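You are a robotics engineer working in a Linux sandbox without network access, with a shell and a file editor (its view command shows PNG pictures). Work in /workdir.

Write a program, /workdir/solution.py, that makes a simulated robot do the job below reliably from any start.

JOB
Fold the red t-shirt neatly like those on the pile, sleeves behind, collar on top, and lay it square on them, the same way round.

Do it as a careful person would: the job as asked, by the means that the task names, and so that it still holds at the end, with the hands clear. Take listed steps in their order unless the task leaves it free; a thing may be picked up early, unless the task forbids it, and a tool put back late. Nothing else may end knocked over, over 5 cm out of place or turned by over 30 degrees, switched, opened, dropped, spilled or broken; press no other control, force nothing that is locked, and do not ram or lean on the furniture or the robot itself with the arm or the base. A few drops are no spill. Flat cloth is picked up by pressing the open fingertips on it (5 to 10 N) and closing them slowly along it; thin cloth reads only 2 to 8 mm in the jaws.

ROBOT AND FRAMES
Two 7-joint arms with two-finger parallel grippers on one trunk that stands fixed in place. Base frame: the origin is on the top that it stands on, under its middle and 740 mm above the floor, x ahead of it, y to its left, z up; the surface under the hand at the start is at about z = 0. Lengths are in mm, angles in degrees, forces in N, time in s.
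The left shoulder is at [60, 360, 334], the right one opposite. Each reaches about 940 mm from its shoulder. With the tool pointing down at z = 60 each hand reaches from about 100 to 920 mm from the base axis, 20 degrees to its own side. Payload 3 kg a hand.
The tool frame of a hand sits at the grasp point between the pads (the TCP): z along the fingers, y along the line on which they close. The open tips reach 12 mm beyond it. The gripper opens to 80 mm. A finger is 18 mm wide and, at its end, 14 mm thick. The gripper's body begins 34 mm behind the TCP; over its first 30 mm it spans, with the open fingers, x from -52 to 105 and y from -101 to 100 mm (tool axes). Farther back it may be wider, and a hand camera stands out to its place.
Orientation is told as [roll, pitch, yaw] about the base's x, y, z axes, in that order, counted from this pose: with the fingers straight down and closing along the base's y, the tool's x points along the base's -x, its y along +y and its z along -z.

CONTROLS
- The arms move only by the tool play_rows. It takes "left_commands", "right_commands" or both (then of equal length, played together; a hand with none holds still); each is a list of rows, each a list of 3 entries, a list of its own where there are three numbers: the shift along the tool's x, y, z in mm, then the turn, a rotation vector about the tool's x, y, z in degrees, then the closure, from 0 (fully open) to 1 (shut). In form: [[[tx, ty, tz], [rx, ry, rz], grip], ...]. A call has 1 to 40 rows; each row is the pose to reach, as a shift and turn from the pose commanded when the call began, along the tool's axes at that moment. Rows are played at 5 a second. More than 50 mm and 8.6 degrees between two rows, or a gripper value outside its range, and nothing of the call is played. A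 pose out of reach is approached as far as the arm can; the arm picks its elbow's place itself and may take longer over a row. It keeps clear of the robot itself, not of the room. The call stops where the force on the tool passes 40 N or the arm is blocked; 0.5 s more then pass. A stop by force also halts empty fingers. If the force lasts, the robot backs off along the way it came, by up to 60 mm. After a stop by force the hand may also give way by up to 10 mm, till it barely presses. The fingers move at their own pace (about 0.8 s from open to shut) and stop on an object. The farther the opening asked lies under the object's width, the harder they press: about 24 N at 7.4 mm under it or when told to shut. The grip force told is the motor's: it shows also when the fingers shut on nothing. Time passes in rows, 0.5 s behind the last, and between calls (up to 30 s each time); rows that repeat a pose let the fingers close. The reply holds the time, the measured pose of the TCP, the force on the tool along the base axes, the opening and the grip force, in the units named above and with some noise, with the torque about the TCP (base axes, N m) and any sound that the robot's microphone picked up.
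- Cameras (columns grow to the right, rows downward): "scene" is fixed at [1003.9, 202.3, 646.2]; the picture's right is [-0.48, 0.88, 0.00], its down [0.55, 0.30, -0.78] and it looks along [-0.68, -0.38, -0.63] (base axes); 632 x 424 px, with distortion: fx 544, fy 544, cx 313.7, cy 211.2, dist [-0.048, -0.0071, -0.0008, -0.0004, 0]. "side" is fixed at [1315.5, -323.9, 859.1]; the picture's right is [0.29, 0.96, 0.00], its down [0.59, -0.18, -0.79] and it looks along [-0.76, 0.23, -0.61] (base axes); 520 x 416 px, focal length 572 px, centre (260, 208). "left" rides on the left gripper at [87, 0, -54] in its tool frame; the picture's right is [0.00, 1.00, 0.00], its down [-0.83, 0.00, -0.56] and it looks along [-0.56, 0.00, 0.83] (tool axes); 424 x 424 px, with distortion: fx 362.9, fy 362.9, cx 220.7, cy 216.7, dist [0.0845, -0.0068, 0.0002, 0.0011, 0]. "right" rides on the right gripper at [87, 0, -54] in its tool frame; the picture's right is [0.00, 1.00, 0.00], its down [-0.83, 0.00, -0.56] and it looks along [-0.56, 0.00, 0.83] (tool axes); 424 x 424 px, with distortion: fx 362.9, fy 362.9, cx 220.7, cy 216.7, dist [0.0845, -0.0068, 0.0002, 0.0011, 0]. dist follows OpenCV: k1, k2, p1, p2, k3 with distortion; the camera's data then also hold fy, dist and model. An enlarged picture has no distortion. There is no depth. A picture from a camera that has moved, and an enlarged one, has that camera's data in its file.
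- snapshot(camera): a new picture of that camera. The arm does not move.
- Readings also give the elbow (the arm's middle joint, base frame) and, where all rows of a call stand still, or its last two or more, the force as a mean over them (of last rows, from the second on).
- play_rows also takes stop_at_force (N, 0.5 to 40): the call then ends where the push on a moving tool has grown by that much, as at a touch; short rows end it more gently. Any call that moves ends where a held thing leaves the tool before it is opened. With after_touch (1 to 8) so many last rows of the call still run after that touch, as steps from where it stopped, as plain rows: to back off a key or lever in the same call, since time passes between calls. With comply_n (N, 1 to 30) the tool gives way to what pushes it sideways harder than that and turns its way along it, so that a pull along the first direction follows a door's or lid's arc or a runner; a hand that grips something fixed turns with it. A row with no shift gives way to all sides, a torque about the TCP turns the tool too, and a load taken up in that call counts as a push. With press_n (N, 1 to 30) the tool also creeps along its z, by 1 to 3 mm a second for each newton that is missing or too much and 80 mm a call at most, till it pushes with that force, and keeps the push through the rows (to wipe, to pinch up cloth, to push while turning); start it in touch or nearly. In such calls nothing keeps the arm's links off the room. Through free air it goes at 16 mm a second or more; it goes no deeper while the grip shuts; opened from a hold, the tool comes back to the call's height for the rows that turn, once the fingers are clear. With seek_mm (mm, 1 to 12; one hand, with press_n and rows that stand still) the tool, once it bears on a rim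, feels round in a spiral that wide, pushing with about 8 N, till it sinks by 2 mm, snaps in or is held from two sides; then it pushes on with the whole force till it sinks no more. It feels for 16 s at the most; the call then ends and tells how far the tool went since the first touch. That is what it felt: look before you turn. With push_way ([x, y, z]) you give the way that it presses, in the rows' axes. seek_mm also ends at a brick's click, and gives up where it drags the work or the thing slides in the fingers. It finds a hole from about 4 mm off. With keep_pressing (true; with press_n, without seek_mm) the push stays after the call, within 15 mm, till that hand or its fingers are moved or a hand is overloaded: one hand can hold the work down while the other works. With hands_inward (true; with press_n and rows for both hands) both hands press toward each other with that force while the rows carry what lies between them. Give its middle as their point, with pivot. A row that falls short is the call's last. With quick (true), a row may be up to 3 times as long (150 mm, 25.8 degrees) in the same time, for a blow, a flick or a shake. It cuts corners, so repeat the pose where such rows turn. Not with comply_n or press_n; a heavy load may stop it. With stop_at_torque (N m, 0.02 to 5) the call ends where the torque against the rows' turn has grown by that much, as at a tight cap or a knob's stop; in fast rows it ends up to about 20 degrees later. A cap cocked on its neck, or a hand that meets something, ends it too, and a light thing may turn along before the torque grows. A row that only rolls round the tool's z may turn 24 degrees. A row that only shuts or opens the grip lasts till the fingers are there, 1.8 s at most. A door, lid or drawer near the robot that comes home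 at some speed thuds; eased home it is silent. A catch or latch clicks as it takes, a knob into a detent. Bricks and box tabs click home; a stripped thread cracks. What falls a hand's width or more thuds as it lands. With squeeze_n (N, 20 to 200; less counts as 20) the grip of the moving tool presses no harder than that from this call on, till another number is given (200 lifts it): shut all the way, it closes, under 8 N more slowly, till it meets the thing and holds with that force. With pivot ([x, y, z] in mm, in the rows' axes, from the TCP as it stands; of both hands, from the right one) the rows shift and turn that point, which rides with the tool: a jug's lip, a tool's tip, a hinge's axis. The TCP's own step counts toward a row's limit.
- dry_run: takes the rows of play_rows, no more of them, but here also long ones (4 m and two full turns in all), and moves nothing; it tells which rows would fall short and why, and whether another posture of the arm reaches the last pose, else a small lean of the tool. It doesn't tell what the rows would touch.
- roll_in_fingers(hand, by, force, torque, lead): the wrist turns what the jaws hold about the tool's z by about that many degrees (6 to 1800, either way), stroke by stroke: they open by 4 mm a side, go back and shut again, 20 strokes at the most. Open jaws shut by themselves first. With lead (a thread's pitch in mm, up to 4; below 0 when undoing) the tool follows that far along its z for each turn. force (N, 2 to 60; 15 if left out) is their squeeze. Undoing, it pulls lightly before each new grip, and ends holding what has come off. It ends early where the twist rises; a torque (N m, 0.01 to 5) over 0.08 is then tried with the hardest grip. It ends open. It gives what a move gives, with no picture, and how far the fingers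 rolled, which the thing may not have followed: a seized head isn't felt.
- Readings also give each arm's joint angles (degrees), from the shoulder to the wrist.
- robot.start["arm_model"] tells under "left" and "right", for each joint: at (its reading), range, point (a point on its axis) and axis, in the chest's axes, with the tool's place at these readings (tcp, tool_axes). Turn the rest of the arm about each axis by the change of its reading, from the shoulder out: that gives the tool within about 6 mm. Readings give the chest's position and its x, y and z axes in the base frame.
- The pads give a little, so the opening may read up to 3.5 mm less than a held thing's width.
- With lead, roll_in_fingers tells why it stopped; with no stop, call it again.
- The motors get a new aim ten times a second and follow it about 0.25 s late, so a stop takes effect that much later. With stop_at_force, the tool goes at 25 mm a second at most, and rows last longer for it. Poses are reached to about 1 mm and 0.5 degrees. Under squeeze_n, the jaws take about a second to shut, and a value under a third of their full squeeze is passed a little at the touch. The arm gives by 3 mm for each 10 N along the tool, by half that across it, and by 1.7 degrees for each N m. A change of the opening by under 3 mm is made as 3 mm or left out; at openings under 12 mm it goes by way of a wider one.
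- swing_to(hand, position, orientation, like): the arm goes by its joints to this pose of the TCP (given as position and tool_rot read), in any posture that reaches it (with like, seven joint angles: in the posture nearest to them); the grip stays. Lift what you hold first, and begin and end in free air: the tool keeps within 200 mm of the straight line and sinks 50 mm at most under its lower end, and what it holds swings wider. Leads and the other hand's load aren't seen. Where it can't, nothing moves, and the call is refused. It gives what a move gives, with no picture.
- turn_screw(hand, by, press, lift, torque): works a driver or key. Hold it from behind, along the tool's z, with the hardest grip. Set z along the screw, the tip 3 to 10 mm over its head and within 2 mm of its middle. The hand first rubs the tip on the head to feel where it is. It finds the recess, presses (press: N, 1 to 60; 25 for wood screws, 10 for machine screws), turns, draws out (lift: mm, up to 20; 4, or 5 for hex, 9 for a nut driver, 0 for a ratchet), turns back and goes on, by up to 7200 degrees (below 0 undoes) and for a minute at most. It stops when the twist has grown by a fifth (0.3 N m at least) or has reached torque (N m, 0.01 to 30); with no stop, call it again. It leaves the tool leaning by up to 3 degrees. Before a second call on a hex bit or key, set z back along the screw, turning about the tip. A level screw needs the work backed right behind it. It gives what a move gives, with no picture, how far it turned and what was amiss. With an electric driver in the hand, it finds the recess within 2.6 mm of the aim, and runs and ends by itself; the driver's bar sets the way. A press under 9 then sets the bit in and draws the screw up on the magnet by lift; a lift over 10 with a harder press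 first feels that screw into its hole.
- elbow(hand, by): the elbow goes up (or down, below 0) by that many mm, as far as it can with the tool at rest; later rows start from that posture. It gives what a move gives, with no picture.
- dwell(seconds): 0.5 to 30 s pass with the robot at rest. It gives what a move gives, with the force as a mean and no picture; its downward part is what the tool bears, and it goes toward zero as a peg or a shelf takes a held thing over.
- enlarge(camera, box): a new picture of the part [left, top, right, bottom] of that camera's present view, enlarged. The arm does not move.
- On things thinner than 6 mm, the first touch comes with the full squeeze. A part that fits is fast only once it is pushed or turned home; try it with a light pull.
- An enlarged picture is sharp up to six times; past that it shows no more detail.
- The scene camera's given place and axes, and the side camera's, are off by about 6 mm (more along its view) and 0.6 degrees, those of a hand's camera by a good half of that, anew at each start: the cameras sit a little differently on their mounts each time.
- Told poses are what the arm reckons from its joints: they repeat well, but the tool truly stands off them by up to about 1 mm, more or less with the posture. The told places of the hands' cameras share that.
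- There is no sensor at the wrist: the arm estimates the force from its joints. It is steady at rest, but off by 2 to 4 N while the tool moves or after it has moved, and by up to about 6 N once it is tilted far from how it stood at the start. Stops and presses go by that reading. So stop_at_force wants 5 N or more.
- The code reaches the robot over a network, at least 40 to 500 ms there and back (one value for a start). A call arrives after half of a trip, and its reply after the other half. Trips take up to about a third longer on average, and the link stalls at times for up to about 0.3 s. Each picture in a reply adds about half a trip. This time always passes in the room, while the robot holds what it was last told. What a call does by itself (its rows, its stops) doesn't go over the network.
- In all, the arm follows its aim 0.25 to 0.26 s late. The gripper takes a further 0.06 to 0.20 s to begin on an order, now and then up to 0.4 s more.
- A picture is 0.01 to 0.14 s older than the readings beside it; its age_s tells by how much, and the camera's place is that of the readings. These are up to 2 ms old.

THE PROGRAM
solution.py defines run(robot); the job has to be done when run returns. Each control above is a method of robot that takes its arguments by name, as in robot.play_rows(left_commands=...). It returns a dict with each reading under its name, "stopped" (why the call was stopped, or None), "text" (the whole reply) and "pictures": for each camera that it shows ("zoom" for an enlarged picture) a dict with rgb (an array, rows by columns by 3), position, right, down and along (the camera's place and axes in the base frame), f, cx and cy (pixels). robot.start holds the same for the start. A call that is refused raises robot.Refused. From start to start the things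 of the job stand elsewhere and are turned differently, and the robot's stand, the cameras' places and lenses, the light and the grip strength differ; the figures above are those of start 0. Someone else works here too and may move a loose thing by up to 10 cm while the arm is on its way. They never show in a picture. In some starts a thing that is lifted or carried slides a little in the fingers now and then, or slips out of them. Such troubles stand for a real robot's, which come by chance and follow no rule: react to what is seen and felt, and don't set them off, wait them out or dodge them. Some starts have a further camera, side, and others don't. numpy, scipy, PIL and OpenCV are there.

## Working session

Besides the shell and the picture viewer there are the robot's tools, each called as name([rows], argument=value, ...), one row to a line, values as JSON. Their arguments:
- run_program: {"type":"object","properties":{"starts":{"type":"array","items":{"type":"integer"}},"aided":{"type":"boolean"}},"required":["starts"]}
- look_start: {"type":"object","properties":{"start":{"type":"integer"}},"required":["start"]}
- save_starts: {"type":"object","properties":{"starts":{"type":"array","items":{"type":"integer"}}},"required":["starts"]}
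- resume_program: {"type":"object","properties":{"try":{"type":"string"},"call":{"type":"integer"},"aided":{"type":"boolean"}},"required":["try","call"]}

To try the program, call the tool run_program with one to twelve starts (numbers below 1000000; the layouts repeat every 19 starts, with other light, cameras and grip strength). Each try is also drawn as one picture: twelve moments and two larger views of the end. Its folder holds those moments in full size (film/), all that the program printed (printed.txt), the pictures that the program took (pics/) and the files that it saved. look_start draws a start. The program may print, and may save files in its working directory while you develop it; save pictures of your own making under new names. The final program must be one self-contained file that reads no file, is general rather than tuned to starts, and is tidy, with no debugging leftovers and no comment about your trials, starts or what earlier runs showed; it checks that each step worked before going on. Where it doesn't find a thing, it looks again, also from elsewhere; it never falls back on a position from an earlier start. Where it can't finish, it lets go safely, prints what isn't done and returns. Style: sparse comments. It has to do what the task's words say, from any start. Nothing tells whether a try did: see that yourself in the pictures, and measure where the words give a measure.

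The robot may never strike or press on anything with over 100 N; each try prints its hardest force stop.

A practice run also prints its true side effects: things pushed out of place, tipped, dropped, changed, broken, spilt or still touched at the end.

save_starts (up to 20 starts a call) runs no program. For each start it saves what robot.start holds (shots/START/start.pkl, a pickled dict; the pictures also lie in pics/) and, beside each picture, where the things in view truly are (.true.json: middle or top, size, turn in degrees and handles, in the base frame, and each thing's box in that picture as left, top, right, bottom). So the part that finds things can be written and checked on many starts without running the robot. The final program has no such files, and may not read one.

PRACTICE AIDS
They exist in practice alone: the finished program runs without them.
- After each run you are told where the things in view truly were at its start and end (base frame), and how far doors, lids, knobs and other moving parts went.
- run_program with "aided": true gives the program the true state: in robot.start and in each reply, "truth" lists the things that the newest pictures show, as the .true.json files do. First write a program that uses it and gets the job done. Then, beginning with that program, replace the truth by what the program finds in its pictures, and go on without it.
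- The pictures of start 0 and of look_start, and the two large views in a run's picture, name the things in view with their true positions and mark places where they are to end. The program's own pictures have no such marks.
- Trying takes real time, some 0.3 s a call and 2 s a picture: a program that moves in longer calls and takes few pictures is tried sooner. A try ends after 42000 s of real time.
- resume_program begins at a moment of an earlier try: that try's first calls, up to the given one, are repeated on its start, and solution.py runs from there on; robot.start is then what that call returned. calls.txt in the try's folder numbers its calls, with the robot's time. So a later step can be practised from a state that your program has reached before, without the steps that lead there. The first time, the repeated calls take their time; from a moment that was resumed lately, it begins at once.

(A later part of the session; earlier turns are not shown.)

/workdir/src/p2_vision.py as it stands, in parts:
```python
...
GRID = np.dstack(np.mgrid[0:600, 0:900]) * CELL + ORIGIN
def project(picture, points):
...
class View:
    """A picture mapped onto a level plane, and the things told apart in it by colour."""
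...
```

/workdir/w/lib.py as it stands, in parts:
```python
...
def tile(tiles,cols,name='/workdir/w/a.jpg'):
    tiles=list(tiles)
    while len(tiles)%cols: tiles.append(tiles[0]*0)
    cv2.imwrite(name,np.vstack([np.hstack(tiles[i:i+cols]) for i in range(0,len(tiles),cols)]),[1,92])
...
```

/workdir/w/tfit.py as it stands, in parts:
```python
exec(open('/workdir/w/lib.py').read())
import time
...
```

```bash
cd /workdir; cat src/p3_shirt.py src/p4_plan.py
```

```text
# The flat shirt: across and up from the middle of its hem, in mm.
HEM, ARMPIT, CUFF_LOW, CUFF_TOP, SEAM, COLLAR, NAPE = HALF_PATTERN = np.array(
    [[157, 0], [157, 255], [203, 243], [250, 338], [140, 393], [55, 440], [20, 428]], float)
MIRROR = np.array([-1.0, 1.0])
PATTERN = np.vstack([HALF_PATTERN, HALF_PATTERN[::-1] * MIRROR])
EDGE, EDGE_NORMALS = resampled(PATTERN, 8.0)


class Frame:
    """Place and direction of a shirt on the table; angle is the way from hem to collar."""

    def __init__(self, origin, angle):
        self.origin, self.angle = np.asarray(origin, float), angle
        self.up, self.across = way(angle), way(np.asarray(angle) - 90)

    def place(self, points):
        points = np.asarray(points, float)
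        return self.origin + points[..., :1] * self.across + points[..., 1:2] * self.up

    def local(self, points):
        shift = np.asarray(points)[..., :2] - self.origin
        return np.stack([shift @ self.across, shift @ self.up], -1)


class Fit(Frame):
    """The pattern laid on the part of an outline that follows it."""

    def __init__(self, origin, angle, border, normals, tree, depth):
        for reach in (16, 12, 9, 7, 7):
            super().__init__(origin, angle)
            edge = self.place(EDGE)
            distance, nearest = tree.query(edge)
            facing = (normals[nearest] * (self.place(EDGE_NORMALS) - origin)).sum(1) > 0.85
            use = facing & (distance < reach)
            if use.sum() < 8:
                break
            middle, n = edge[use].mean(0), normals[nearest[use]]
            arms = edge[use] - middle
            system = np.c_[n, (arms[:, 0] * n[:, 1] - arms[:, 1] * n[:, 0]) / 100]
            error = ((border[nearest[use]] - edge[use]) * n).sum(1)
            step = np.linalg.solve(system.T @ system + 0.5 * np.eye(3), system.T @ error)
            angle = angle + np.degrees(step[2] / 100)
            origin = Frame(middle + step[:2], angle).place(-self.local(middle))
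        self.on_edge = facing & (distance < 10)
        self.cover = sample(depth, edge, -99)
        self.score = (facing * np.exp(-(distance / 7) ** 2)).mean()

    def shows(self, point, radius):
        """Share of the pattern's edge round that point which lies on the outline."""
        return self.on_edge[length(EDGE - point) < radius].mean()


def fit_pattern(mask):
    border, normals = outline(mask)
    tree, depth, middle = cKDTree(border), depth_in(mask), border.mean(0)
    centre = np.array([0, COLLAR[1] / 2])
    peaks = []
    for angle in range(0, 360, 3):
        turned = Frame([0, 0], angle)
        i, j = np.nonzero(normals @ turned.place(EDGE_NORMALS).T > 0.97)
        shifts = border[i] - middle - turned.place(EDGE - centre)[j]
        votes = np.histogram2d(*shifts.T, bins=100, range=[[-300, 300]] * 2)[0]
        votes = cv2.GaussianBlur(votes, (0, 0), 1.0)
        cell = np.array(np.unravel_index(votes.argmax(), votes.shape))
        peaks.append((votes.max(), angle, middle + cell * 6 - 297 - turned.place(centre)))
    peaks.sort(key=lambda peak: -peak[0])
    fits = [Fit(origin, angle, border, normals, tree, depth) for _, angle, origin in peaks[:40]]
    return sorted(fits, key=lambda fit: -fit.score)


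# A track lists (x, y, z, heading of the closing line) for one pinch, from taking hold to letting go.
TOUCH, LET_GO = 14.0, 22.0


def waypoint(xy, z, closing):
    xy = np.asarray(xy, float)
    return np.stack(np.broadcast_arrays(xy[..., 0], xy[..., 1], z, closing), -1)


def track(*waypoints):
    return np.stack(np.broadcast_arrays(*waypoints), -2)


def hand_choices(tracks):
    for hands in itertools.permutations(HANDS, len(tracks)):
        for turns in itertools.product((-90, 90), repeat=len(tracks)):
            poses, strain = {}, 0
            for hand, turn, path in zip(hands, turns, tracks):
                pose = np.concatenate([path + [0, 0, 0, turn], np.zeros(path.shape[:-1] + (3,))], -1)
                off = (pose[..., YAW] - easy_yaw(hand, pose)).mean(-1)
                pose[..., YAW] += (wrap(off) - off)[..., None]
                poses[hand], strain = pose, strain + abs(wrap(off)) / 40
            yield np.minimum(room(poses).min(-1), 40) - strain, poses


def best_room(tracks):
    return np.max([margin for margin, _ in hand_choices(tracks)], axis=0)


def assign_hands(tracks):
    return max(hand_choices(tracks), key=lambda choice: choice[0])


def fold_track(frame, start, end, rise, closing, last=LET_GO, steps=8):
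    share = np.linspace(0, np.pi, steps + 1)
    return track(*(waypoint(frame.place(start + (np.array(end) - start) * (1 - np.cos(t)) / 2),
                            TOUCH + (last - TOUCH) * t / np.pi + rise * np.sin(t), frame.angle + closing)
                   for t in share))


def side_fold(frame, side, width, steps=8):
    tracks = []
    for point in (HEM + [-18, 25], CUFF_TOP + [-30, -5]):
        flap = point[0] - width / 2
        end = [width / 2 - flap + 4, point[1]]
        tracks.append(fold_track(frame, point * [side, 1], np.multiply(end, [side, 1]), 0.7 * flap, 90, 26, steps))
    return tracks


def top_fold(frame, width, top, steps=8):
    grip = top - 50
    return [fold_track(frame, [side * (width / 2 - 22), grip], [side * (width / 2 - 22), top - grip],
                       0.75 * (grip - top / 2), 0, 34, steps) for side in (-1, 1)]


def folding_room(frame, width):
    folds = [side_fold(frame, 1, width, 2), side_fold(frame, -1, width, 2), top_fold(frame, width, COLLAR[1], 2)]
    return np.min([best_room(tracks) for tracks in folds], axis=0)


def placements(clearance, footprint, keep=1500):
    """Frames in which the footprint lies best on the free table, and its clearance in each."""
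    middle = footprint.mean(0)
    spots = GRID[::8, ::8][clearance[::8, ::8] > 0.55 * clearance.max()]
    angles = np.tile(np.arange(-180, 180, 7.5), len(spots))
    origins = Frame(np.repeat(spots, 48, axis=0), angles).place(-middle)
    rim = np.vstack([footprint, resampled(footprint, 50)[0]])
    clear = sample(clearance, Frame(origins[:, None], angles[:, None]).place(rim), -99).min(1)
    best = np.argsort(-np.minimum(clear, 25) + np.random.default_rng(0).random(len(clear)))[:keep]
    return Frame(origins[best], angles[best]), clear[best]


def hang_tracks(frame, point, closing, reach):
    """Lifts one point and lays the cloth out behind it, so that the point ends at the frame's origin."""
    turned = closing + wrap(frame.angle - closing, 180)
    start = frame.place([0, -reach - 50])
    return [track(waypoint(point, TOUCH, closing), waypoint(point, 150, closing), waypoint(start, reach + 30, turned),
                  waypoint(frame.place([0, -0.55 * reach]), 0.57 * reach, turned), waypoint(frame.origin, LET_GO, turned))]


def spread_tracks(frame, points, span, drop, flip):
    """Lifts two points, left and right as seen from the cloth, and lays the cloth out behind the frame's origin."""
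    middle, across = np.mean(points, 0), points[1] - points[0]
    before = heading(across) + 90
    after = before + wrap(frame.angle + 180 * flip - before)
    start = frame.place([0, -drop - 45])
    tracks = []
    for side, point in zip((-1, 1), points):
        def held(centre, z, share):
            angle = before + share * (after - before)
            return waypoint(centre + side * way(angle - 90) * (share * span + (1 - share) * length(across)) / 2, z, angle)
        rising = [held(middle + s * (start - middle), 150 + s ** 0.6 * (drop - 115), s) for s in (0.25, 0.5, 0.75, 1)]
        tracks.append(track(waypoint(point, TOUCH, before), waypoint(point, 150, before), *rising,
                            held(frame.place([0, -0.6 * drop]), 0.6 * drop, 1), held(frame.origin, LET_GO, 1)))
    return tracks
```

```bash
cd /workdir; cat src/p5_job.py src/dbg.py src/exp.py; cat w/sheet.py w/lib.py
```

```text
def tip_grip(mask, tip, inset=22.0):
    """A point just inside a tip of the cloth, and the way inward."""
    cells = GRID[mask]
    inward = unit(cells[length(cells - tip) < 45].mean(0) - tip)
    return tip + inset * inward, inward


def farthest(mask, point):
    border = outline(mask)[0]
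    return border[length(border - point).argmax()]


class Job:
    def __init__(self, robot):
        self.robot, self.arms = robot, Arms(robot)
        self.free = np.zeros(GRID.shape[:2], bool)
        self.clearance = None

    def look(self, target, height=650.0, level=4.0):
        """Looks down on the target with whichever hand does that best."""
        yaw, pitch, away = (v.ravel() for v in np.meshgrid(np.arange(-180, 180, 15.0), [34, 26, 18, 10], [1, 0.92]))
        best = None
        for hand in HANDS:
            poses = changed(np.tile(PARK[hand], (len(yaw), 1)), yaw=yaw, pitch=pitch)
            frames = axes(poses)
            sight = frames @ [-0.49, 0, 0.87]
            poses[:, :3] = [*target, 0] - sight * (height * away)[:, None] - frames @ [87, 0, -54]
            margin = room({hand: poses, OTHER[hand]: np.broadcast_to(PARK[OTHER[hand]], poses.shape)})
            effort = abs(yaw - self.arms.pose[hand][YAW]) / 10 + abs(yaw - easy_yaw(hand, poses)) / 20
            score = 2 * np.minimum(margin, 20) - 0.6 * abs(pitch - 34) - 150 * (1 - away) - effort
            if best is None or score.max() > best[0]:
                best = score.max(), hand, poses[score.argmax()]
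        _, hand, pose = best
        self.arms.travel({hand: pose})
        self.eye = hand
        self.shot = self.robot.snapshot(camera=hand)
        view = View(self.shot["pictures"][hand], level)
        sure = morph(view.seen, cv2.MORPH_ERODE, 20)
        self.free[sure] = (view.wood() | morph(view.shirt, cv2.MORPH_CLOSE, 100))[sure]
        self.clearance = depth_in(largest(morph(~morph(~self.free, cv2.MORPH_OPEN, 10), cv2.MORPH_OPEN, 60)))
        return view

    def pinch(self, poses, gap=32.0):
        arms = self.arms
        arms.travel({h: changed(p, z=HOVER, gap=gap) for h, p in poses.items()})
        arms.play({h: [changed(p, z=z, gap=gap) for z in (85, 60, 43, 33, 27, 23)] for h, p in poses.items()})
        for _ in range(3):
            arms.play({h: [arms.pose[h]] * 3 for h in poses}, press_n=8)
            if all(arms.reading[h + "_ft_force"][Z] > 5 for h in poses):
                break
        rows = [(0.66, 0), (0.33, 0), (0, 0), (0, 0), (0, 0), (0, 0), (0, 3), (0, 10)]
        arms.play({h: [changed(arms.pose[h], gap=gap * share, z=arms.pose[h][Z] + up + 0.1 * (i % 2)) for i, (share, up) in enumerate(rows)] for h in poses})
        return all(arms.holds(h) for h in poses)

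    def let_go(self, hands, gap=34.0):
        arms = self.arms
        rises = (0.2, 0.5, 1, 8, 25, 50, 70, 76)
        arms.play({h: [changed(arms.pose[h], gap=gap, z=arms.pose[h][Z] + up) for up in rises] for h in hands})

    def carry(self, tracks, gap=32.0, speed=220, shake_at=None):
        """Pinches the cloth at the tracks' starts, takes it along them and lets go."""
        arms = self.arms
        margin, paths = assign_hands(tracks)
        log('carry margin', round(margin), {h: ri(p[[0, -1], :4]) for h, p in paths.items()})
        held = self.pinch({h: p[0] for h, p in paths.items()}, gap)
        if held and shake_at:
            arms.follow({h: p[1:shake_at + 1] for h, p in paths.items()})
            arms.play({h: [changed(arms.pose[h], z=arms.pose[h][Z] - dip) for dip in (90, 0, 90, 0, 0)] for h in paths}, quick=True)
            arms.follow({h: p[shake_at + 1:] for h, p in paths.items()}, speed)
        elif held:
            arms.follow({h: p[1:] for h, p in paths.items()}, speed)
        held = held and all(arms.holds(h) for h in paths)
        self.let_go(paths)
        return held

    def choose(self, footprint, make, extra=None):
        frames, clear = placements(self.clearance, footprint)
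        margins = [best_room(make(frames)), clear] + ([extra(frames)] if extra else [])
        margins = np.minimum(margins, 25)
        path = make(frames)[0]
        effort = abs(path[:, -1, 3] - path[:, 0, 3]) / 30
        i = np.argmax(margins.min(0) + 0.3 * margins.mean(0) - effort)
        log('choose', ri(frames.origin[i]), frames.angle[i], ri(margins[:, i]))
        return Frame(frames.origin[i], frames.angle[i])

    def hang_out(self, point, closing, gap, reach):
        footprint = np.array([[0, 15], [100, -160], [90, -reach + 90], [0, -reach], [-90, -reach + 90], [-100, -160]], float)
        make = lambda frame: hang_tracks(frame, point, closing, reach)
        frame = self.choose(footprint, make)
        if self.carry(make(frame), gap, shake_at=2):
            self.middle, self.held_at = frame.place([0, -reach / 2]), frame.origin
            return True

    def spread(self, points, span, drop, flip, footprint, extra=None):
        make = lambda frame: spread_tracks(frame, points, span, drop, flip)
        frame = self.choose(footprint, make, extra)
        if self.carry(make(frame), shake_at=5, speed=200):
            self.middle, self.held_at = frame.place([0, -drop / 2 + 40]), frame.place([span / 2, 0])
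            return True

import os, pickle, json, time, sys
T0 = time.time()
LOG = open('log.txt', 'a')
SEQ = [0]
def tru(r):
    t = [t for t in r.get('truth', []) if 'red t' in t['name']]
    return t[0] if t else None
def log(*a):
    print(*a, file=LOG, flush=True)
def ri(v):
    return None if v is None else np.round(np.array(v, float)).astype(int).tolist()
class Spy:
    def __init__(self, robot):
        self.r, self.start, self.Refused, self.n = robot, robot.start, robot.Refused, 0
    def __getattr__(self, name):
        def call(**kw):
            r = getattr(self.r, name)(**kw)
            self.n += 1
            if name == 'play_rows':
                f = sys._getframe(1); who = []
                while f and len(who) < 1:
                    if f.f_code.co_name not in ('play', 'follow'): who.append(f.f_code.co_name)
                    f = f.f_back
                extra = [l for l in r['text'].split('\n') if not l.startswith(('left_', 'right_', 'clock', 'chest', 'left joints', 'right joints', 'stops so'))]
                log(f" #{self.n} {who[0]} n{len(kw.get('left_commands') or kw.get('right_commands'))} R{time.time() - T0:.0f} t{r['clock']}", *[f"{h[0]}{ri(r[h + '_position'][:2])} z{r[h + '_position'][2]} w{r[h + '_grip_width']} F{r[h + '_ft_force'][2]:.0f}" for h in HANDS if h + '_commands' in kw], '!!' + str(extra) if extra else '')
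                with open('full.jsonl', 'a') as o: o.write(json.dumps({'n': self.n, **{k: v for k, v in r.items() if k not in ('pictures', 'text', 'truth')}, 'truth': tru(r)}) + '\n')
            return r
        return call
def save(tag, view, r=None, pts=(), fit=None, polys=(), zooms=None):
    SEQ[0] += 1
    t = tru(r) if r else None
    pickle.dump({'pic': view.picture, 'truth': t, 'zooms': zooms}, open(f'o{SEQ[0]:02d}.pkl', 'wb'))
    im = cv2.resize(np.ascontiguousarray(view.rgb[:, :, ::-1]), None, fx=2, fy=2)
    px = lambda p: np.round((np.asarray(p)[..., :2] - ORIGIN)[..., ::-1] / CELL * 2).astype(np.int32)
    if t:
        for n, q in zip(['H1', 'H2', 'S2', 'S1', 'N'], t['own_corners'] + [t['neck']]):
            cv2.circle(im, tuple(map(int, px(q))), 4, (0, 255, 255), -1)
            cv2.putText(im, n, tuple(map(int, px(q))), 0, 0.8, (0, 255, 255), 2)
    if fit is not None:
        for q, o in zip(px(fit.place(EDGE)), fit.on_edge): cv2.circle(im, tuple(map(int, q)), 2, (0, 255, 0) if o else (255, 0, 0), -1)
    for q in pts: cv2.circle(im, tuple(map(int, px(q))), 9, (255, 255, 255), 3)
    for q in polys: cv2.polylines(im, [px(q)], True, (255, 255, 0), 1)
    P = GRID[view.shirt] if area(view.shirt) > 8000 else GRID[view.seen]
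    x, y = px((P.min(0) + P.max(0)) / 2)
    im = cv2.copyMakeBorder(im, 320, 320, 320, 320, 0)[y:y + 640, x:x + 640]
    cv2.imwrite(f'v{SEQ[0]:02d}_{tag}.jpg', im)
    log('== look', SEQ[0], tag, *([t['lies_open'], t['top_z']] if t else []))

def run(robot):
    s = int(os.getcwd().split('start')[-1])
    robot = Spy(robot)
    job = Job(robot)
    t = tru(robot.start)
    job.middle = np.array(t['centre'][:2]); job.held_at = None
    for c in ([420, 200], [430, -400], [250, -100]):
        save('survey', job.look(c))
    def zooms():
        return [robot.enlarge(camera=job.eye, box=[u, v, u + 200, v + 200])['pictures']['zoom'] for u in (25, 215) for v in (0, 190)]
    grip_a = [140, 165, 190][s % 3]
    fails = 0
    for it in range(8):
        view = job.look(job.middle)
        if not view.shows_all(view.shirt):
            P = GRID[view.shirt]; job.middle = (P.min(0) + P.max(0)) / 2
            view = job.look(job.middle)
        P = GRID[view.shirt]; job.middle = (P.min(0) + P.max(0)) / 2
        t = tru(job.shot); oc = np.array(t['own_corners'])[:, :2]; neck = np.array(t['neck'][:2])
        fits = fit_pattern(view.shirt)
        top = [f for f in fits if length(f.place([0, 425]) - neck) < 35 and min(f.shows(SEAM * m, 50) for m in (1, MIRROR)) > 0.5 and f.score > 0.2]
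        hem = [f for f in fits if length(f.origin - oc[:2].mean(0)) < 25 and length(oc[0] - oc[1]) > 270 and f.score > 0.18]
        z = zooms()
        sv = lambda tag, pts, f=fits[0]: save(tag, view, job.shot, pts, f, zooms=z)
        def face_up(f):
            return (oc[1] - oc[0] if f in hem else oc[2] - oc[3]) @ f.across > 0
        if top and top[0].score > 0.5 and not face_up(top[0]) and top[0].cover.min() > -30:
            fit = top[0]
            sv('flat', [], fit)
            break
        if top:
            f = top[0]
            b = np.interp(grip_a, [SEAM[0], CUFF_TOP[0]], [SEAM[1], CUFF_TOP[1]]) - 24
            pts = f.place([[-grip_a, b], [grip_a, b]])
            sv(f'shoulders{grip_a}_{face_up(f)}', pts, f)
            ok = job.spread(pts, 2 * grip_a, b, face_up(f), PATTERN - [0, b], lambda fr: folding_room(Frame(fr.place([0, -b]), fr.angle), 185))
        elif hem:
            f = hem[0]
            pts = f.place([[140, 24], [-140, 24]])
            sv(f'hem_{face_up(f)}', pts, f)
            ok = job.spread(pts, 280, 416, face_up(f), [0, 24] - PATTERN, lambda fr: folding_room(Frame(fr.place([0, 24]), fr.angle + 180), 185))
        else:
            a = farthest(view.shirt, P.mean(0) if job.held_at is None else job.held_at)
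            b = farthest(view.shirt, a)
            if length(a - b) > 440 and last == 'hang':
                pts = np.array([tip_grip(view.shirt, q)[0] for q in (a, b)])
                if pts[1][1] > pts[0][1]: pts = pts[::-1]
                span = length(pts[0] - pts[1])
                sv('ends', pts)
                ok = job.spread(pts, span, 340, 0, np.array([[span / 2 + 10, 10], [160, -340], [-160, -340], [-span / 2 - 10, 10]]))
                last = 'ends' if ok else last
            else:
                q, inward = tip_grip(view.shirt, a, 22 + 6 * fails)
                sv('hang', [q])
                ok = job.hang_out(q, heading(inward) + 90 * (fails % 2), 32 + 10 * fails, 450 if job.held_at is None else 520)
                last = 'hang'
        fails = 0 if ok else fails + 1
    else:
        return
    W = [185, 172][s % 2]
    for side in (1, -1):
        job.carry(side_fold(fit, side, W), 28, 120)
        view = job.look(fit.place([0, 220]), 560)
        save('side', view, job.shot, fit=fit, zooms=zooms())
    job.carry(top_fold(fit, W, COLLAR[1]), 40, 150)
    view = job.look(fit.place([0, 120]), 450, 15)
    save('top', view, job.shot, fit=fit)
import sys,glob,cv2,numpy as np,re
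run=sys.argv[1]; sc=float(sys.argv[2]) if len(sys.argv)>2 else 0.4
cols=int(sys.argv[3]) if len(sys.argv)>3 else 6
pat=sys.argv[4] if len(sys.argv)>4 else 'v*.jpg'
tiles=[]
for d in sorted(glob.glob(f'/workdir/runs/{run}*'),key=lambda d:[int(x) for x in re.findall(r'\d+',d)]):
    for f in sorted(glob.glob(d+'/'+pat)):
        im=cv2.imread(f)
        if im.shape[0]==1100: im=im[130:900,400:1170]
        im=cv2.resize(im,(int(770*sc),int(770*sc)),interpolation=cv2.INTER_AREA)
        cv2.putText(im,d.split('start')[-1]+' '+f.split('/')[-1][1:-4],(3,16),0,0.55,(255,255,255),2)
        tiles.append(im)
while len(tiles)%cols: tiles.append(tiles[0]*0)
cv2.imwrite('/workdir/w/a.jpg',np.vstack([np.hstack(tiles[i:i+cols]) for i in range(0,len(tiles),cols)]),[1,92])
import glob,json,sys,re,pickle
exec(''.join(open(f).read() for f in sorted(glob.glob('/workdir/src/p[0-9]*.py'))))
def loadpic(f):
    p=json.load(open(f[:-4]+'.json'))
    p={k:(np.array(v) if isinstance(v,list) else v) for k,v in p.items()}
    p['rgb']=cv2.imread(f)[:,:,::-1].copy()
    return p
def px(p,k=1): return np.round((np.asarray(p)[...,:2]-ORIGIN)[...,::-1]/CELL*k).astype(np.int32)
def tile(tiles,cols,name='/workdir/w/a.jpg'):
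    tiles=list(tiles)
    while len(tiles)%cols: tiles.append(tiles[0]*0)
    cv2.imwrite(name,np.vstack([np.hstack(tiles[i:i+cols]) for i in range(0,len(tiles),cols)]),[1,92])
def crop(im,c,half,size):
    x,y=px(c); h=int(half/CELL)
    im=cv2.copyMakeBorder(im,h,h,h,h,0)
    return cv2.resize(im[y:y+2*h,x:x+2*h],(size,size),interpolation=cv2.INTER_AREA if size<2*h else cv2.INTER_CUBIC)
```

```bash
cd /workdir; cat > w/sheet2.py <<'E'
import sys,glob,cv2,numpy as np,re
# one row per start: RUN size [starts comma] [skip tag]
run=sys.argv[1]; size=int(sys.argv[2]); starts=sys.argv[3].split(',') if len(sys.argv)>3 and sys.argv[3]!='all' else None
rows=[]
for d in sorted(glob.glob(f'/workdir/runs/{run}*'),key=lambda d:[int(x) for x in re.findall(r'\d+',d)]):
    s=d.split('start')[-1]
    if starts and s not in starts: continue
    tiles=[]
    for f in sorted(glob.glob(d+'/v*.jpg')):
        if 'survey' in f: continue
        im=cv2.resize(cv2.imread(f),(size,size),interpolation=cv2.INTER_AREA)
        cv2.putText(im,s+' '+f.split('/')[-1][1:-4],(3,14),0,0.45,(0,0,0),3)
        cv2.putText(im,s+' '+f.split('/')[-1][1:-4],(3,14),0,0.45,(255,255,255),1)
        tiles.append(im)
    if tiles: rows.append(tiles)
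cols=int(sys.argv[4]) if len(sys.argv)>4 else max(map(len,rows))
out=[]
for t in rows:
    while len(t)%cols: t.append(t[0]*0)
    out+=[np.hstack(t[i:i+cols]) for i in range(0,len(t),cols)]
cv2.imwrite('/workdir/w/a.jpg',np.vstack(out),[1,92])
E
python3 w/sheet2.py 005 240 0,1,2,3,4,5; cp w/a.jpg w/b.jpg; python3 w/sheet2.py 005 240 6,7,8,9,10,11; grep '!!' runs/005*/log.txt | cut -c1-330
```

```text
runs/005_start0/log.txt: #31 pinch n3 R865 t50.4 r[398, -198] z14.6 w31.8 F4 !!['stopped in row 2 (right hand): the force on the tool passed its limit at 52 N (the readings are from after the stop); the commanded pose is now the measured one']
runs/005_start1/log.txt: #80 let_go n8 R3701 t189.6 l[231, 172] z92.2 w33.7 F1 r[316, -147] z98.7 w34.0 F-2 !!['left hand out of reach, approached as far as the arm can: row 8 (row 8: joint 4 at its end (1 is at the shoulder); short by 7.0 mm and 0.0 degrees)']
runs/005_start1/log.txt: #81 travel n3 R3705 t190.9 l[233, 171] z101.6 w33.7 F-1 !!['left hand out of reach, approached as far as the arm can: row 3 (row 3: joint 4 at its end (1 is at the shoulder); short by 4.0 mm and 0.0 degrees)']
runs/005_start1/log.txt: #110 carry n16 R4688 t260.6 l[653, 322] z390.2 w3.6 F0 r[726, 3] z387.9 w4.0 F-2 !!['right hand out of reach, approached as far as the arm can: row 16 (row 16: the arm is stretched; short by 11.0 mm and 0.0 degrees)']
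runs/005_start1/log.txt: #113 let_go n8 R4862 t271.3 l[263, 221] z73.0 w33.7 F-0 r[349, -100] z91.9 w34.0 F-2 !!['left hand out of reach, approached as far as the arm can: row 7 (row 7: joint 4 at its end (1 is at the shoulder); short by 21.0 mm and 0.0 degrees)']
runs/005_start1/log.txt: #114 travel n3 R4867 t272.2 l[264, 220] z75.2 w33.7 F1 r[349, -100] z96.2 w34.0 F-1 !!['left hand out of reach, approached as far as the arm can: row 1 (row 1: joint 4 at its end (1 is at the shoulder); short by 9.0 mm and 0.0 degrees)']
runs/005_start10/log.txt: #32 carry n21 R1436 t65.1 l[109, -175] z441.4 w3.0 F-1 !!['left hand out of reach, approached as far as the arm can: row 16 (row 16: the arm would meet the other arm; short by 27.0 mm and 1.0 degrees)']
runs/005_start10/log.txt: #42 travel n21 R1652 t83.0 l[166, -197] z110.5 w33.9 F-1 r[431, -495] z263.8 w79.2 F-1 !!['left hand out of reach, approached as far as the arm can: row 20 (row 20: the arm would meet the other arm; short by 16.0 mm and 1.0 degrees)']
runs/005_start10/log.txt: #43 pinch n6 R1658 t85.1 l[166, -197] z110.5 w31.0 F-0 !!['left hand out of reach, approached as far as the arm can: row 1 (row 1: the arm would meet the other arm; short by 40.0 mm and 0.0 degrees)']
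runs/005_start10/log.txt: #55 travel n21 R1718 t105.0 l[173, -204] z108.3 w44.0 F-1 r[430, -497] z263.9 w79.2 F-0 !!['left hand out of reach, approached as far as the arm can: row 20 (row 20: the arm would meet the other arm; short by 4.0 mm and 0.0 degrees)']
runs/005_start10/log.txt: #56 pinch n6 R1721 t106.3 l[172, -204] z107.5 w41.0 F-0 !!['left hand out of reach, approached as far as the arm can: row 1 (row 1: the arm would meet the other arm; short by 38.0 mm and 3.0 degrees)']
runs/005_start10/log.txt: #61 let_go n8 R1742 t114.4 l[172, -204] z112.5 w33.9 F-0 !!['left hand out of reach, approached as far as the arm can: row 6 (row 6: the arm would meet the other arm; short by 26.0 mm and 0.0 degrees)']
runs/005_start10/log.txt: #68 travel n21 R1772 t124.7 l[161, -194] z106.1 w53.1 F-1 r[429, -497] z264.6 w79.2 F0 !!['left hand out of reach, approached as far as the arm can: row 20 (row 20: the arm would meet the other arm; short by 6.0 mm and 0.0 degrees)']
runs/005_start10/log.txt: #69 pinch n6 R1774 t125.5 l[162, -193] z106.1 w53.1 F-1 !!['left hand out of reach, approached as far as the arm can: row 1 (row 1: the arm would meet the other arm; short by 26.0 mm and 0.0 degrees)']
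runs/005_start10/log.txt: #74 let_go n8 R1793 t133.6 l[161, -194] z113.2 w33.9 F0 !!['left hand out of reach, approached as far as the arm can: row 6 (row 6: the arm would meet the other arm; short by 23.0 mm and 0.0 degrees)']
runs/005_start10/log.txt: #81 travel n21 R1829 t144.4 l[168, -197] z105.6 w62.1 F-0 r[426, -502] z262.2 w79.2 F0 !!['left hand out of reach, approached as far as the arm can: row 21 (row 21: the arm would meet the other arm; short by 9.0 mm and 1.0 degrees)']
runs/005_start10/log.txt: #82 pinch n6 R1831 t145.2 l[167, -197] z104.1 w62.1 F-1 !!['left hand out of reach, approached as far as the arm can: row 1 (row 1: the arm would meet the other arm; short by 24.0 mm and 2.0 degrees)']
runs/005_start10/log.txt: #87 let_go n8 R1853 t153.9 l[168, -197] z120.1 w33.9 F-1 !!['left hand out of reach, approached as far as the arm can: row 6 (row 6: the arm would meet the other arm; short by 17.0 mm and 0.0 degrees)']
runs/005_start10/log.txt: #94 travel n21 R1883 t164.5 l[161, -194] z105.1 w73.0 F-1 r[426, -503] z262.2 w79.2 F-0 !!['left hand out of reach, approached as far as the arm can: row 21 (row 21: the arm would meet the other arm; short by 4.0 mm and 0.0 degrees)']
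runs/005_start10/log.txt: #95 pinch n6 R1886 t165.3 l[161, -194] z105.2 w73.0 F-1 !!['left hand out of reach, approached as far as the arm can: row 1 (row 1: the arm would meet the other arm; short by 20.0 mm and 0.0 degrees)']
runs/005_start10/log.txt: #100 let_go n8 R1909 t173.7 l[162, -194] z116.1 w33.9 F0 !!['left hand out of reach, approached as far as the arm can: row 6 (row 6: the arm would meet the other arm; short by 25.0 mm and 0.0 degrees)']
runs/005_start11/log.txt: #55 pinch n6 R2169 t120.1 l[320, 258] z105.5 w31.7 F-1 r[316, -214] z84.1 w31.5 F2 !!["left hand out of reach, approached as far as the arm can: row 1 (row 1: the arm would meet the robot's body; short by 21.0 mm and 0.0 degrees)"]
runs/005_start11/log.txt: #67 travel n14 R2229 t141.6 l[313, 246] z118.2 w32.8 F1 r[314, -211] z109.2 w32.8 F2 !!["left hand out of reach, approached as far as the arm can: row 13 (row 13: the arm would meet the robot's body; short by 5.0 mm and 0.0 degrees)"]
runs/005_start11/log.txt: #68 pinch n6 R2235 t143.7 l[313, 247] z117.2 w32.8 F1 r[310, -207] z85.1 w32.8 F3 !!["left hand out of reach, approached as far as the arm can: row 1 (row 1: the arm would meet the robot's body; short by 33.0 mm and 0.0 degrees)"]
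runs/005_start11/log.txt: #80 travel n14 R2306 t168.9 l[316, 256] z121.3 w33.0 F0 r[310, -207] z104.7 w31.6 F3 !!["left hand out of reach, approached as far as the arm can: row 14 (row 14: the arm would meet the robot's body; short by 13.0 mm and 1.0 degrees)"]
runs/005_start11/log.txt: #81 pinch n6 R2309 t169.9 l[316, 256] z120.1 w33.0 F0 r[311, -208] z85.4 w31.6 F3 !!["left hand out of reach, approached as far as the arm can: row 1 (row 1: the arm would meet the robot's body; short by 35.0 mm and 2.0 degrees)"]
runs/005_start11/log.txt: #93 travel n14 R2364 t193.8 l[316, 249] z114.3 w32.2 F0 r[309, -208] z105.8 w32.8 F4 !!["left hand out of reach, approached as far as the arm can: row 14 (row 14: the arm would meet the robot's body; short by 11.0 mm and 1.0 degrees)"]
runs/005_start11/log.txt: #94 pinch n6 R2367 t194.9 l[316, 248] z114.4 w32.2 F1 r[311, -208] z84.9 w32.8 F3 !!["left hand out of reach, approached as far as the arm can: row 1 (row 1: the arm would meet the robot's body; short by 30.0 mm and 0.0 degrees)"]
runs/005_start11/log.txt: #106 travel n14 R2465 t217.1 l[317, 254] z116.8 w32.8 F0 r[310, -208] z104.8 w33.0 F2 !!["left hand out of reach, approached as far as the arm can: row 14 (row 14: the arm would meet the robot's body; short by 10.0 mm and 1.0 degrees)"]
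runs/005_start11/log.txt: #107 pinch n6 R2467 t218.2 l[317, 254] z115.3 w32.8 F-0 r[311, -207] z85.5 w33.0 F2 !!["left hand out of reach, approached as far as the arm can: row 1 (row 1: the arm would meet the robot's body; short by 31.0 mm and 0.0 degrees)"]
runs/005_start2/log.txt: #42 travel n31 R1814 t95.5 l[413, 93] z178.8 w52.7 F-0 r[476, -23] z99.5 w32.2 F2 !!['left hand out of reach, approached as far as the arm can: row 21 (row 21: the arm would meet the other arm; short by 19.0 mm and 3.0 degrees)', 'stopped in row 22 (right hand): the force on the tool passed its limit at 
runs/005_start3/log.txt: #60 carry n5 R2760 t142.9 l[138, -178] z366.1 w3.0 F0 r[510, -333] z285.7 w4.2 F-1 !!['left hand out of reach, approached as far as the arm can: row 1 (row 1: the arm would meet the other arm; short by 80.0 mm and 0.0 degrees)']
runs/005_start3/log.txt: #62 let_go n8 R2947 t149.6 l[285, 178] z65.3 w34.0 F-0 r[657, 24] z71.9 w34.2 F-2 !!['left hand out of reach, approached as far as the arm can: row 6 (row 6: joint 4 at its end (1 is at the shoulder); short by 6.0 mm and 0.0 degrees)']
runs/005_start3/log.txt: #63 travel n3 R2950 t150.6 l[285, 177] z65.4 w34.0 F-0 r[657, 24] z83.5 w34.2 F-2 !!['left hand out of reach, approached as far as the arm can: row 1 (row 1: joint 4 at its end (1 is at the shoulder); short by 14.0 mm and 0.0 degrees)']
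runs/005_start4/log.txt: #108 carry n5 R4498 t244.1 l[146, 72] z383.5 w2.4 F2 r[287, -170] z361.9 w3.4 F-1 !!["left hand out of reach, approached as far as the arm can: row 1 (row 1: the arm would meet the robot's body; short by 23.0 mm and 0.0 degrees)"]
runs/005_start4/log.txt: #109 carry n17 R4552 t246.6 l[370, 203] z206.1 w2.4 F1 r[515, -36] z199.0 w3.4 F-2 !!["left hand out of reach, approached as far as the arm can: row 9 (row 9: the arm would meet the robot's body; short by 10.0 mm and 0.0 degrees)"]
runs/005_start4/log.txt: #121 carry n14 R4768 t266.9 r[194, 121] z170.9 w3.1 F-2 !!['right hand out of reach, approached as far as the arm can: row 5 (row 5: the arm would meet the other arm; short by 46.0 mm and 0.0 degrees)']
runs/005_start5/log.txt: #124 let_go n8 R4872 t299.5 l[228, 115] z71.4 w34.4 F-1 r[266, -163] z61.0 w34.1 F0 !!["right hand out of reach, approached as far as the arm can: row 6 (row 6: the arm would meet the robot's body; short by 10.0 mm and 0.0 degrees)"]
runs/005_start6/log.txt: #92 carry n17 R4110 t219.3 l[704, 8] z443.2 w3.0 F-0 r[637, -265] z446.1 w2.8 F-1 !!['left hand out of reach, approached as far as the arm can: row 16 (row 16: the arm is stretched; short by 8.0 mm and 0.0 degrees)']
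runs/005_start6/log.txt: #111 travel n14 R4769 t271.5 l[430, -121] z473.3 w72.5 F-1 r[454, -469] z235.6 w72.4 F-0 !!['left hand out of reach, approached as far as the arm can: row 11 (row 11: the arm would meet the other arm; short by 11.0 mm and 1.0 degrees)']
runs/005_start6/log.txt: #113 travel n4 R4777 t273.6 l[430, -121] z473.2 w79.5 F-1 r[448, -476] z240.7 w80.0 F0 !!['left hand out of reach, approached as far as the arm can: row 1 (row 1: the arm would meet the other arm; short by 23.0 mm and 2.0 degrees)']
runs/005_start6/log.txt: #119 travel n18 R4792 t277.2 l[401, -126] z429.9 w72.5 F-0 r[453, -452] z219.4 w72.0 F0 !!['left hand out of reach, approached as far as the arm can: row 3 (row 3: the arm would meet the other arm; short by 15.0 mm and 4.0 degrees)']
runs/005_start8/log.txt: #66 let_go n8 R3235 t156.6 l[262, 51] z71.2 w33.5 F-4 r[298, -226] z54.5 w34.4 F1 !!['right hand out of reach, approached as far as the arm can: row 6 (row 6: joint 4 at its end (1 is at the shoulder); short by 17.0 mm and 0.0 degrees)']
runs/005_start8/log.txt: #67 travel n3 R3237 t157.6 l[262, 51] z83.5 w33.5 F-5 r[298, -226] z54.5 w34.4 F1 !!['right hand out of reach, approached as far as the arm can: row 1 (row 1: joint 4 at its end (1 is at the shoulder); short by 18.0 mm and 0.0 degrees)']
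runs/005_start8/log.txt: #68 travel n14 R3241 t159.1 l[278, 62] z90.7 w36.5 F-2 r[298, -226] z54.5 w34.4 F1 !!['right hand out of reach, approached as far as the arm can: row 1 (row 1: joint 4 at its end (1 is at the shoulder); short by 23.0 mm and 1.0 degrees)']
runs/005_start8/log.txt: #70 travel n3 R3247 t161.3 l[278, 62] z95.7 w79.9 F-3 r[297, -226] z54.4 w79.9 F1 !!['right hand out of reach, approached as far as the arm can: row 1 (row 1: joint 4 at its end (1 is at the shoulder); short by 18.0 mm and 0.0 degrees)']
runs/005_start8/log.txt: #71 travel n13 R3251 t162.3 l[296, 75] z103.0 w79.9 F-2 r[297, -226] z54.5 w79.9 F1 !!['right hand out of reach, approached as far as the arm can: row 1 (row 1: joint 4 at its end (1 is at the shoulder); short by 23.0 mm and 2.0 degrees)']
runs/005_start8/log.txt: #77 travel n3 R3264 t166.1 r[297, -226] z54.4 w79.9 F1 !!['right hand out of reach, approached as far as the arm can: row 1 (row 1: joint 4 at its end (1 is at the shoulder); short by 18.0 mm and 0.0 degrees)']
runs/005_start8/log.txt: #78 travel n11 R3267 t167.1 l[300, 60] z103.2 w79.9 F-1 r[297, -226] z54.5 w79.9 F1 !!["right hand out of reach, approached as far as the arm can: row 1 (row 1: the arm would meet the robot's body; short by 18.0 mm and 4.0 degrees)"]
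runs/005_start9/log.txt: #48 pinch n8 R2003 t107.8 l[345, 140] z15.3 w2.4 F4 r[235, -119] z15.7 w3.6 F1 !!['stopped in row 3 (right hand): the force on the tool passed its limit at 53 N (the readings are from after the stop); the commanded pose is now the measured one']
runs/005_start9/log.txt: #52 let_go n8 R2379 t123.0 l[260, 51] z72.6 w33.6 F-1 r[297, -227] z54.2 w34.5 F-1 !!['right hand out of reach, approached as far as the arm can: row 6 (row 6: joint 4 at its end (1 is at the shoulder); short by 17.0 mm and 0.0 degrees)']
runs/005_start9/log.txt: #53 travel n3 R2382 t124.1 l[260, 51] z83.8 w33.6 F-2 r[297, -227] z54.1 w34.5 F-1 !!['right hand out of reach, approached as far as the arm can: row 1 (row 1: joint 4 at its end (1 is at the shoulder); short by 18.0 mm and 0.0 degrees)']
runs/005_start9/log.txt: #54 travel n14 R2387 t125.7 l[277, 61] z90.6 w36.6 F-0 r[297, -227] z54.2 w34.5 F-1 !!['right hand out of reach, approached as far as the arm can: row 1 (row 1: joint 4 at its end (1 is at the shoulder); short by 23.0 mm and 1.0 degrees)']
runs/005_start9/log.txt: #56 travel n3 R2396 t127.9 l[278, 62] z96.2 w79.5 F-2 r[297, -227] z54.1 w80.1 F-1 !!['right hand out of reach, approached as far as the arm can: row 1 (row 1: joint 4 at its end (1 is at the shoulder); short by 18.0 mm and 0.0 degrees)']
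runs/005_start9/log.txt: #57 travel n13 R2400 t128.9 l[295, 75] z103.3 w79.5 F-1 r[297, -227] z54.1 w80.1 F-1 !!['right hand out of reach, approached as far as the arm can: row 1 (row 1: joint 4 at its end (1 is at the shoulder); short by 23.0 mm and 2.0 degrees)']
runs/005_start9/log.txt: #63 travel n3 R2413 t132.7 r[297, -227] z54.1 w80.1 F-1 !!['right hand out of reach, approached as far as the arm can: row 1 (row 1: joint 4 at its end (1 is at the shoulder); short by 18.0 mm and 0.0 degrees)']
runs/005_start9/log.txt: #64 travel n11 R2416 t133.8 l[301, 60] z103.2 w79.5 F-1 r[298, -228] z54.8 w80.1 F-2 !!["right hand out of reach, approached as far as the arm can: row 1 (row 1: the arm would meet the robot's body; short by 17.0 mm and 4.0 degrees)"]
```

View /workdir/w/b.jpg

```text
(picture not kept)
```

View /workdir/w/a.jpg

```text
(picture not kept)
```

```bash
cd /workdir; cat > w/t1.py <<'E'
exec(open('/workdir/w/lib.py').read())
T=[]
for s,k in [(0,8),(0,11),(1,10),(5,9),(5,10),(6,10),(6,11),(9,6),(1,9)]:
    o=pickle.load(open(f'/workdir/runs/005_start{s}/o{k:02d}.pkl','rb'))
    v=View(o['pic']); P=GRID[v.shirt]; c=(P.min(0)+P.max(0))/2
    g=np.dstack(np.mgrid[0:600,0:600])*1.0+c-300
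    g=np.dstack([g,np.full((600,600),4.0)])
    im=None
    for p in [o['pic']]+o['zooms']:
        uv=np.nan_to_num(project(p,g),nan=-9).astype(np.float32)-.5
        r=cv2.remap(np.ascontiguousarray(p['rgb']),uv[...,0],uv[...,1],cv2.INTER_CUBIC)
        ok=(uv>1).all(-1)&(uv[...,0]<p['rgb'].shape[1]-2)&(uv[...,1]<p['rgb'].shape[0]-2)
        if im is None: im=r
        else: im[ok]=r[ok]
    im=np.clip(im[:,:,::-1]*1.35,0,255).astype(np.uint8).copy()
    cv2.putText(im,f'{s} {k}',(5,20),0,.7,(255,255,255),2)
    T.append(im)
print(o['zooms'][0]['rgb'].shape, o['truth'])
tile(T,3)
E
python3 w/t1.py
```

```text
(424, 424, 3) {'name': 'small red t-shirt', 'centre': [402.0, 49.0, 5.0], 'corners': [[654.0, -38.0, 5.0], [569.0, 269.0, 9.0], [230.0, 211.0, 6.0], [353.0, -213.0, 5.0]], 'top_z': 36.0, 'own_corners': [[569.0, 269.0, 9.0], [654.0, -38.0, 5.0], [353.0, -213.0, 5.0], [243.0, 211.0, 1.0]], 'lies_open': 0.89, 'neck': [267.0, 18.0, 2.0]}
```

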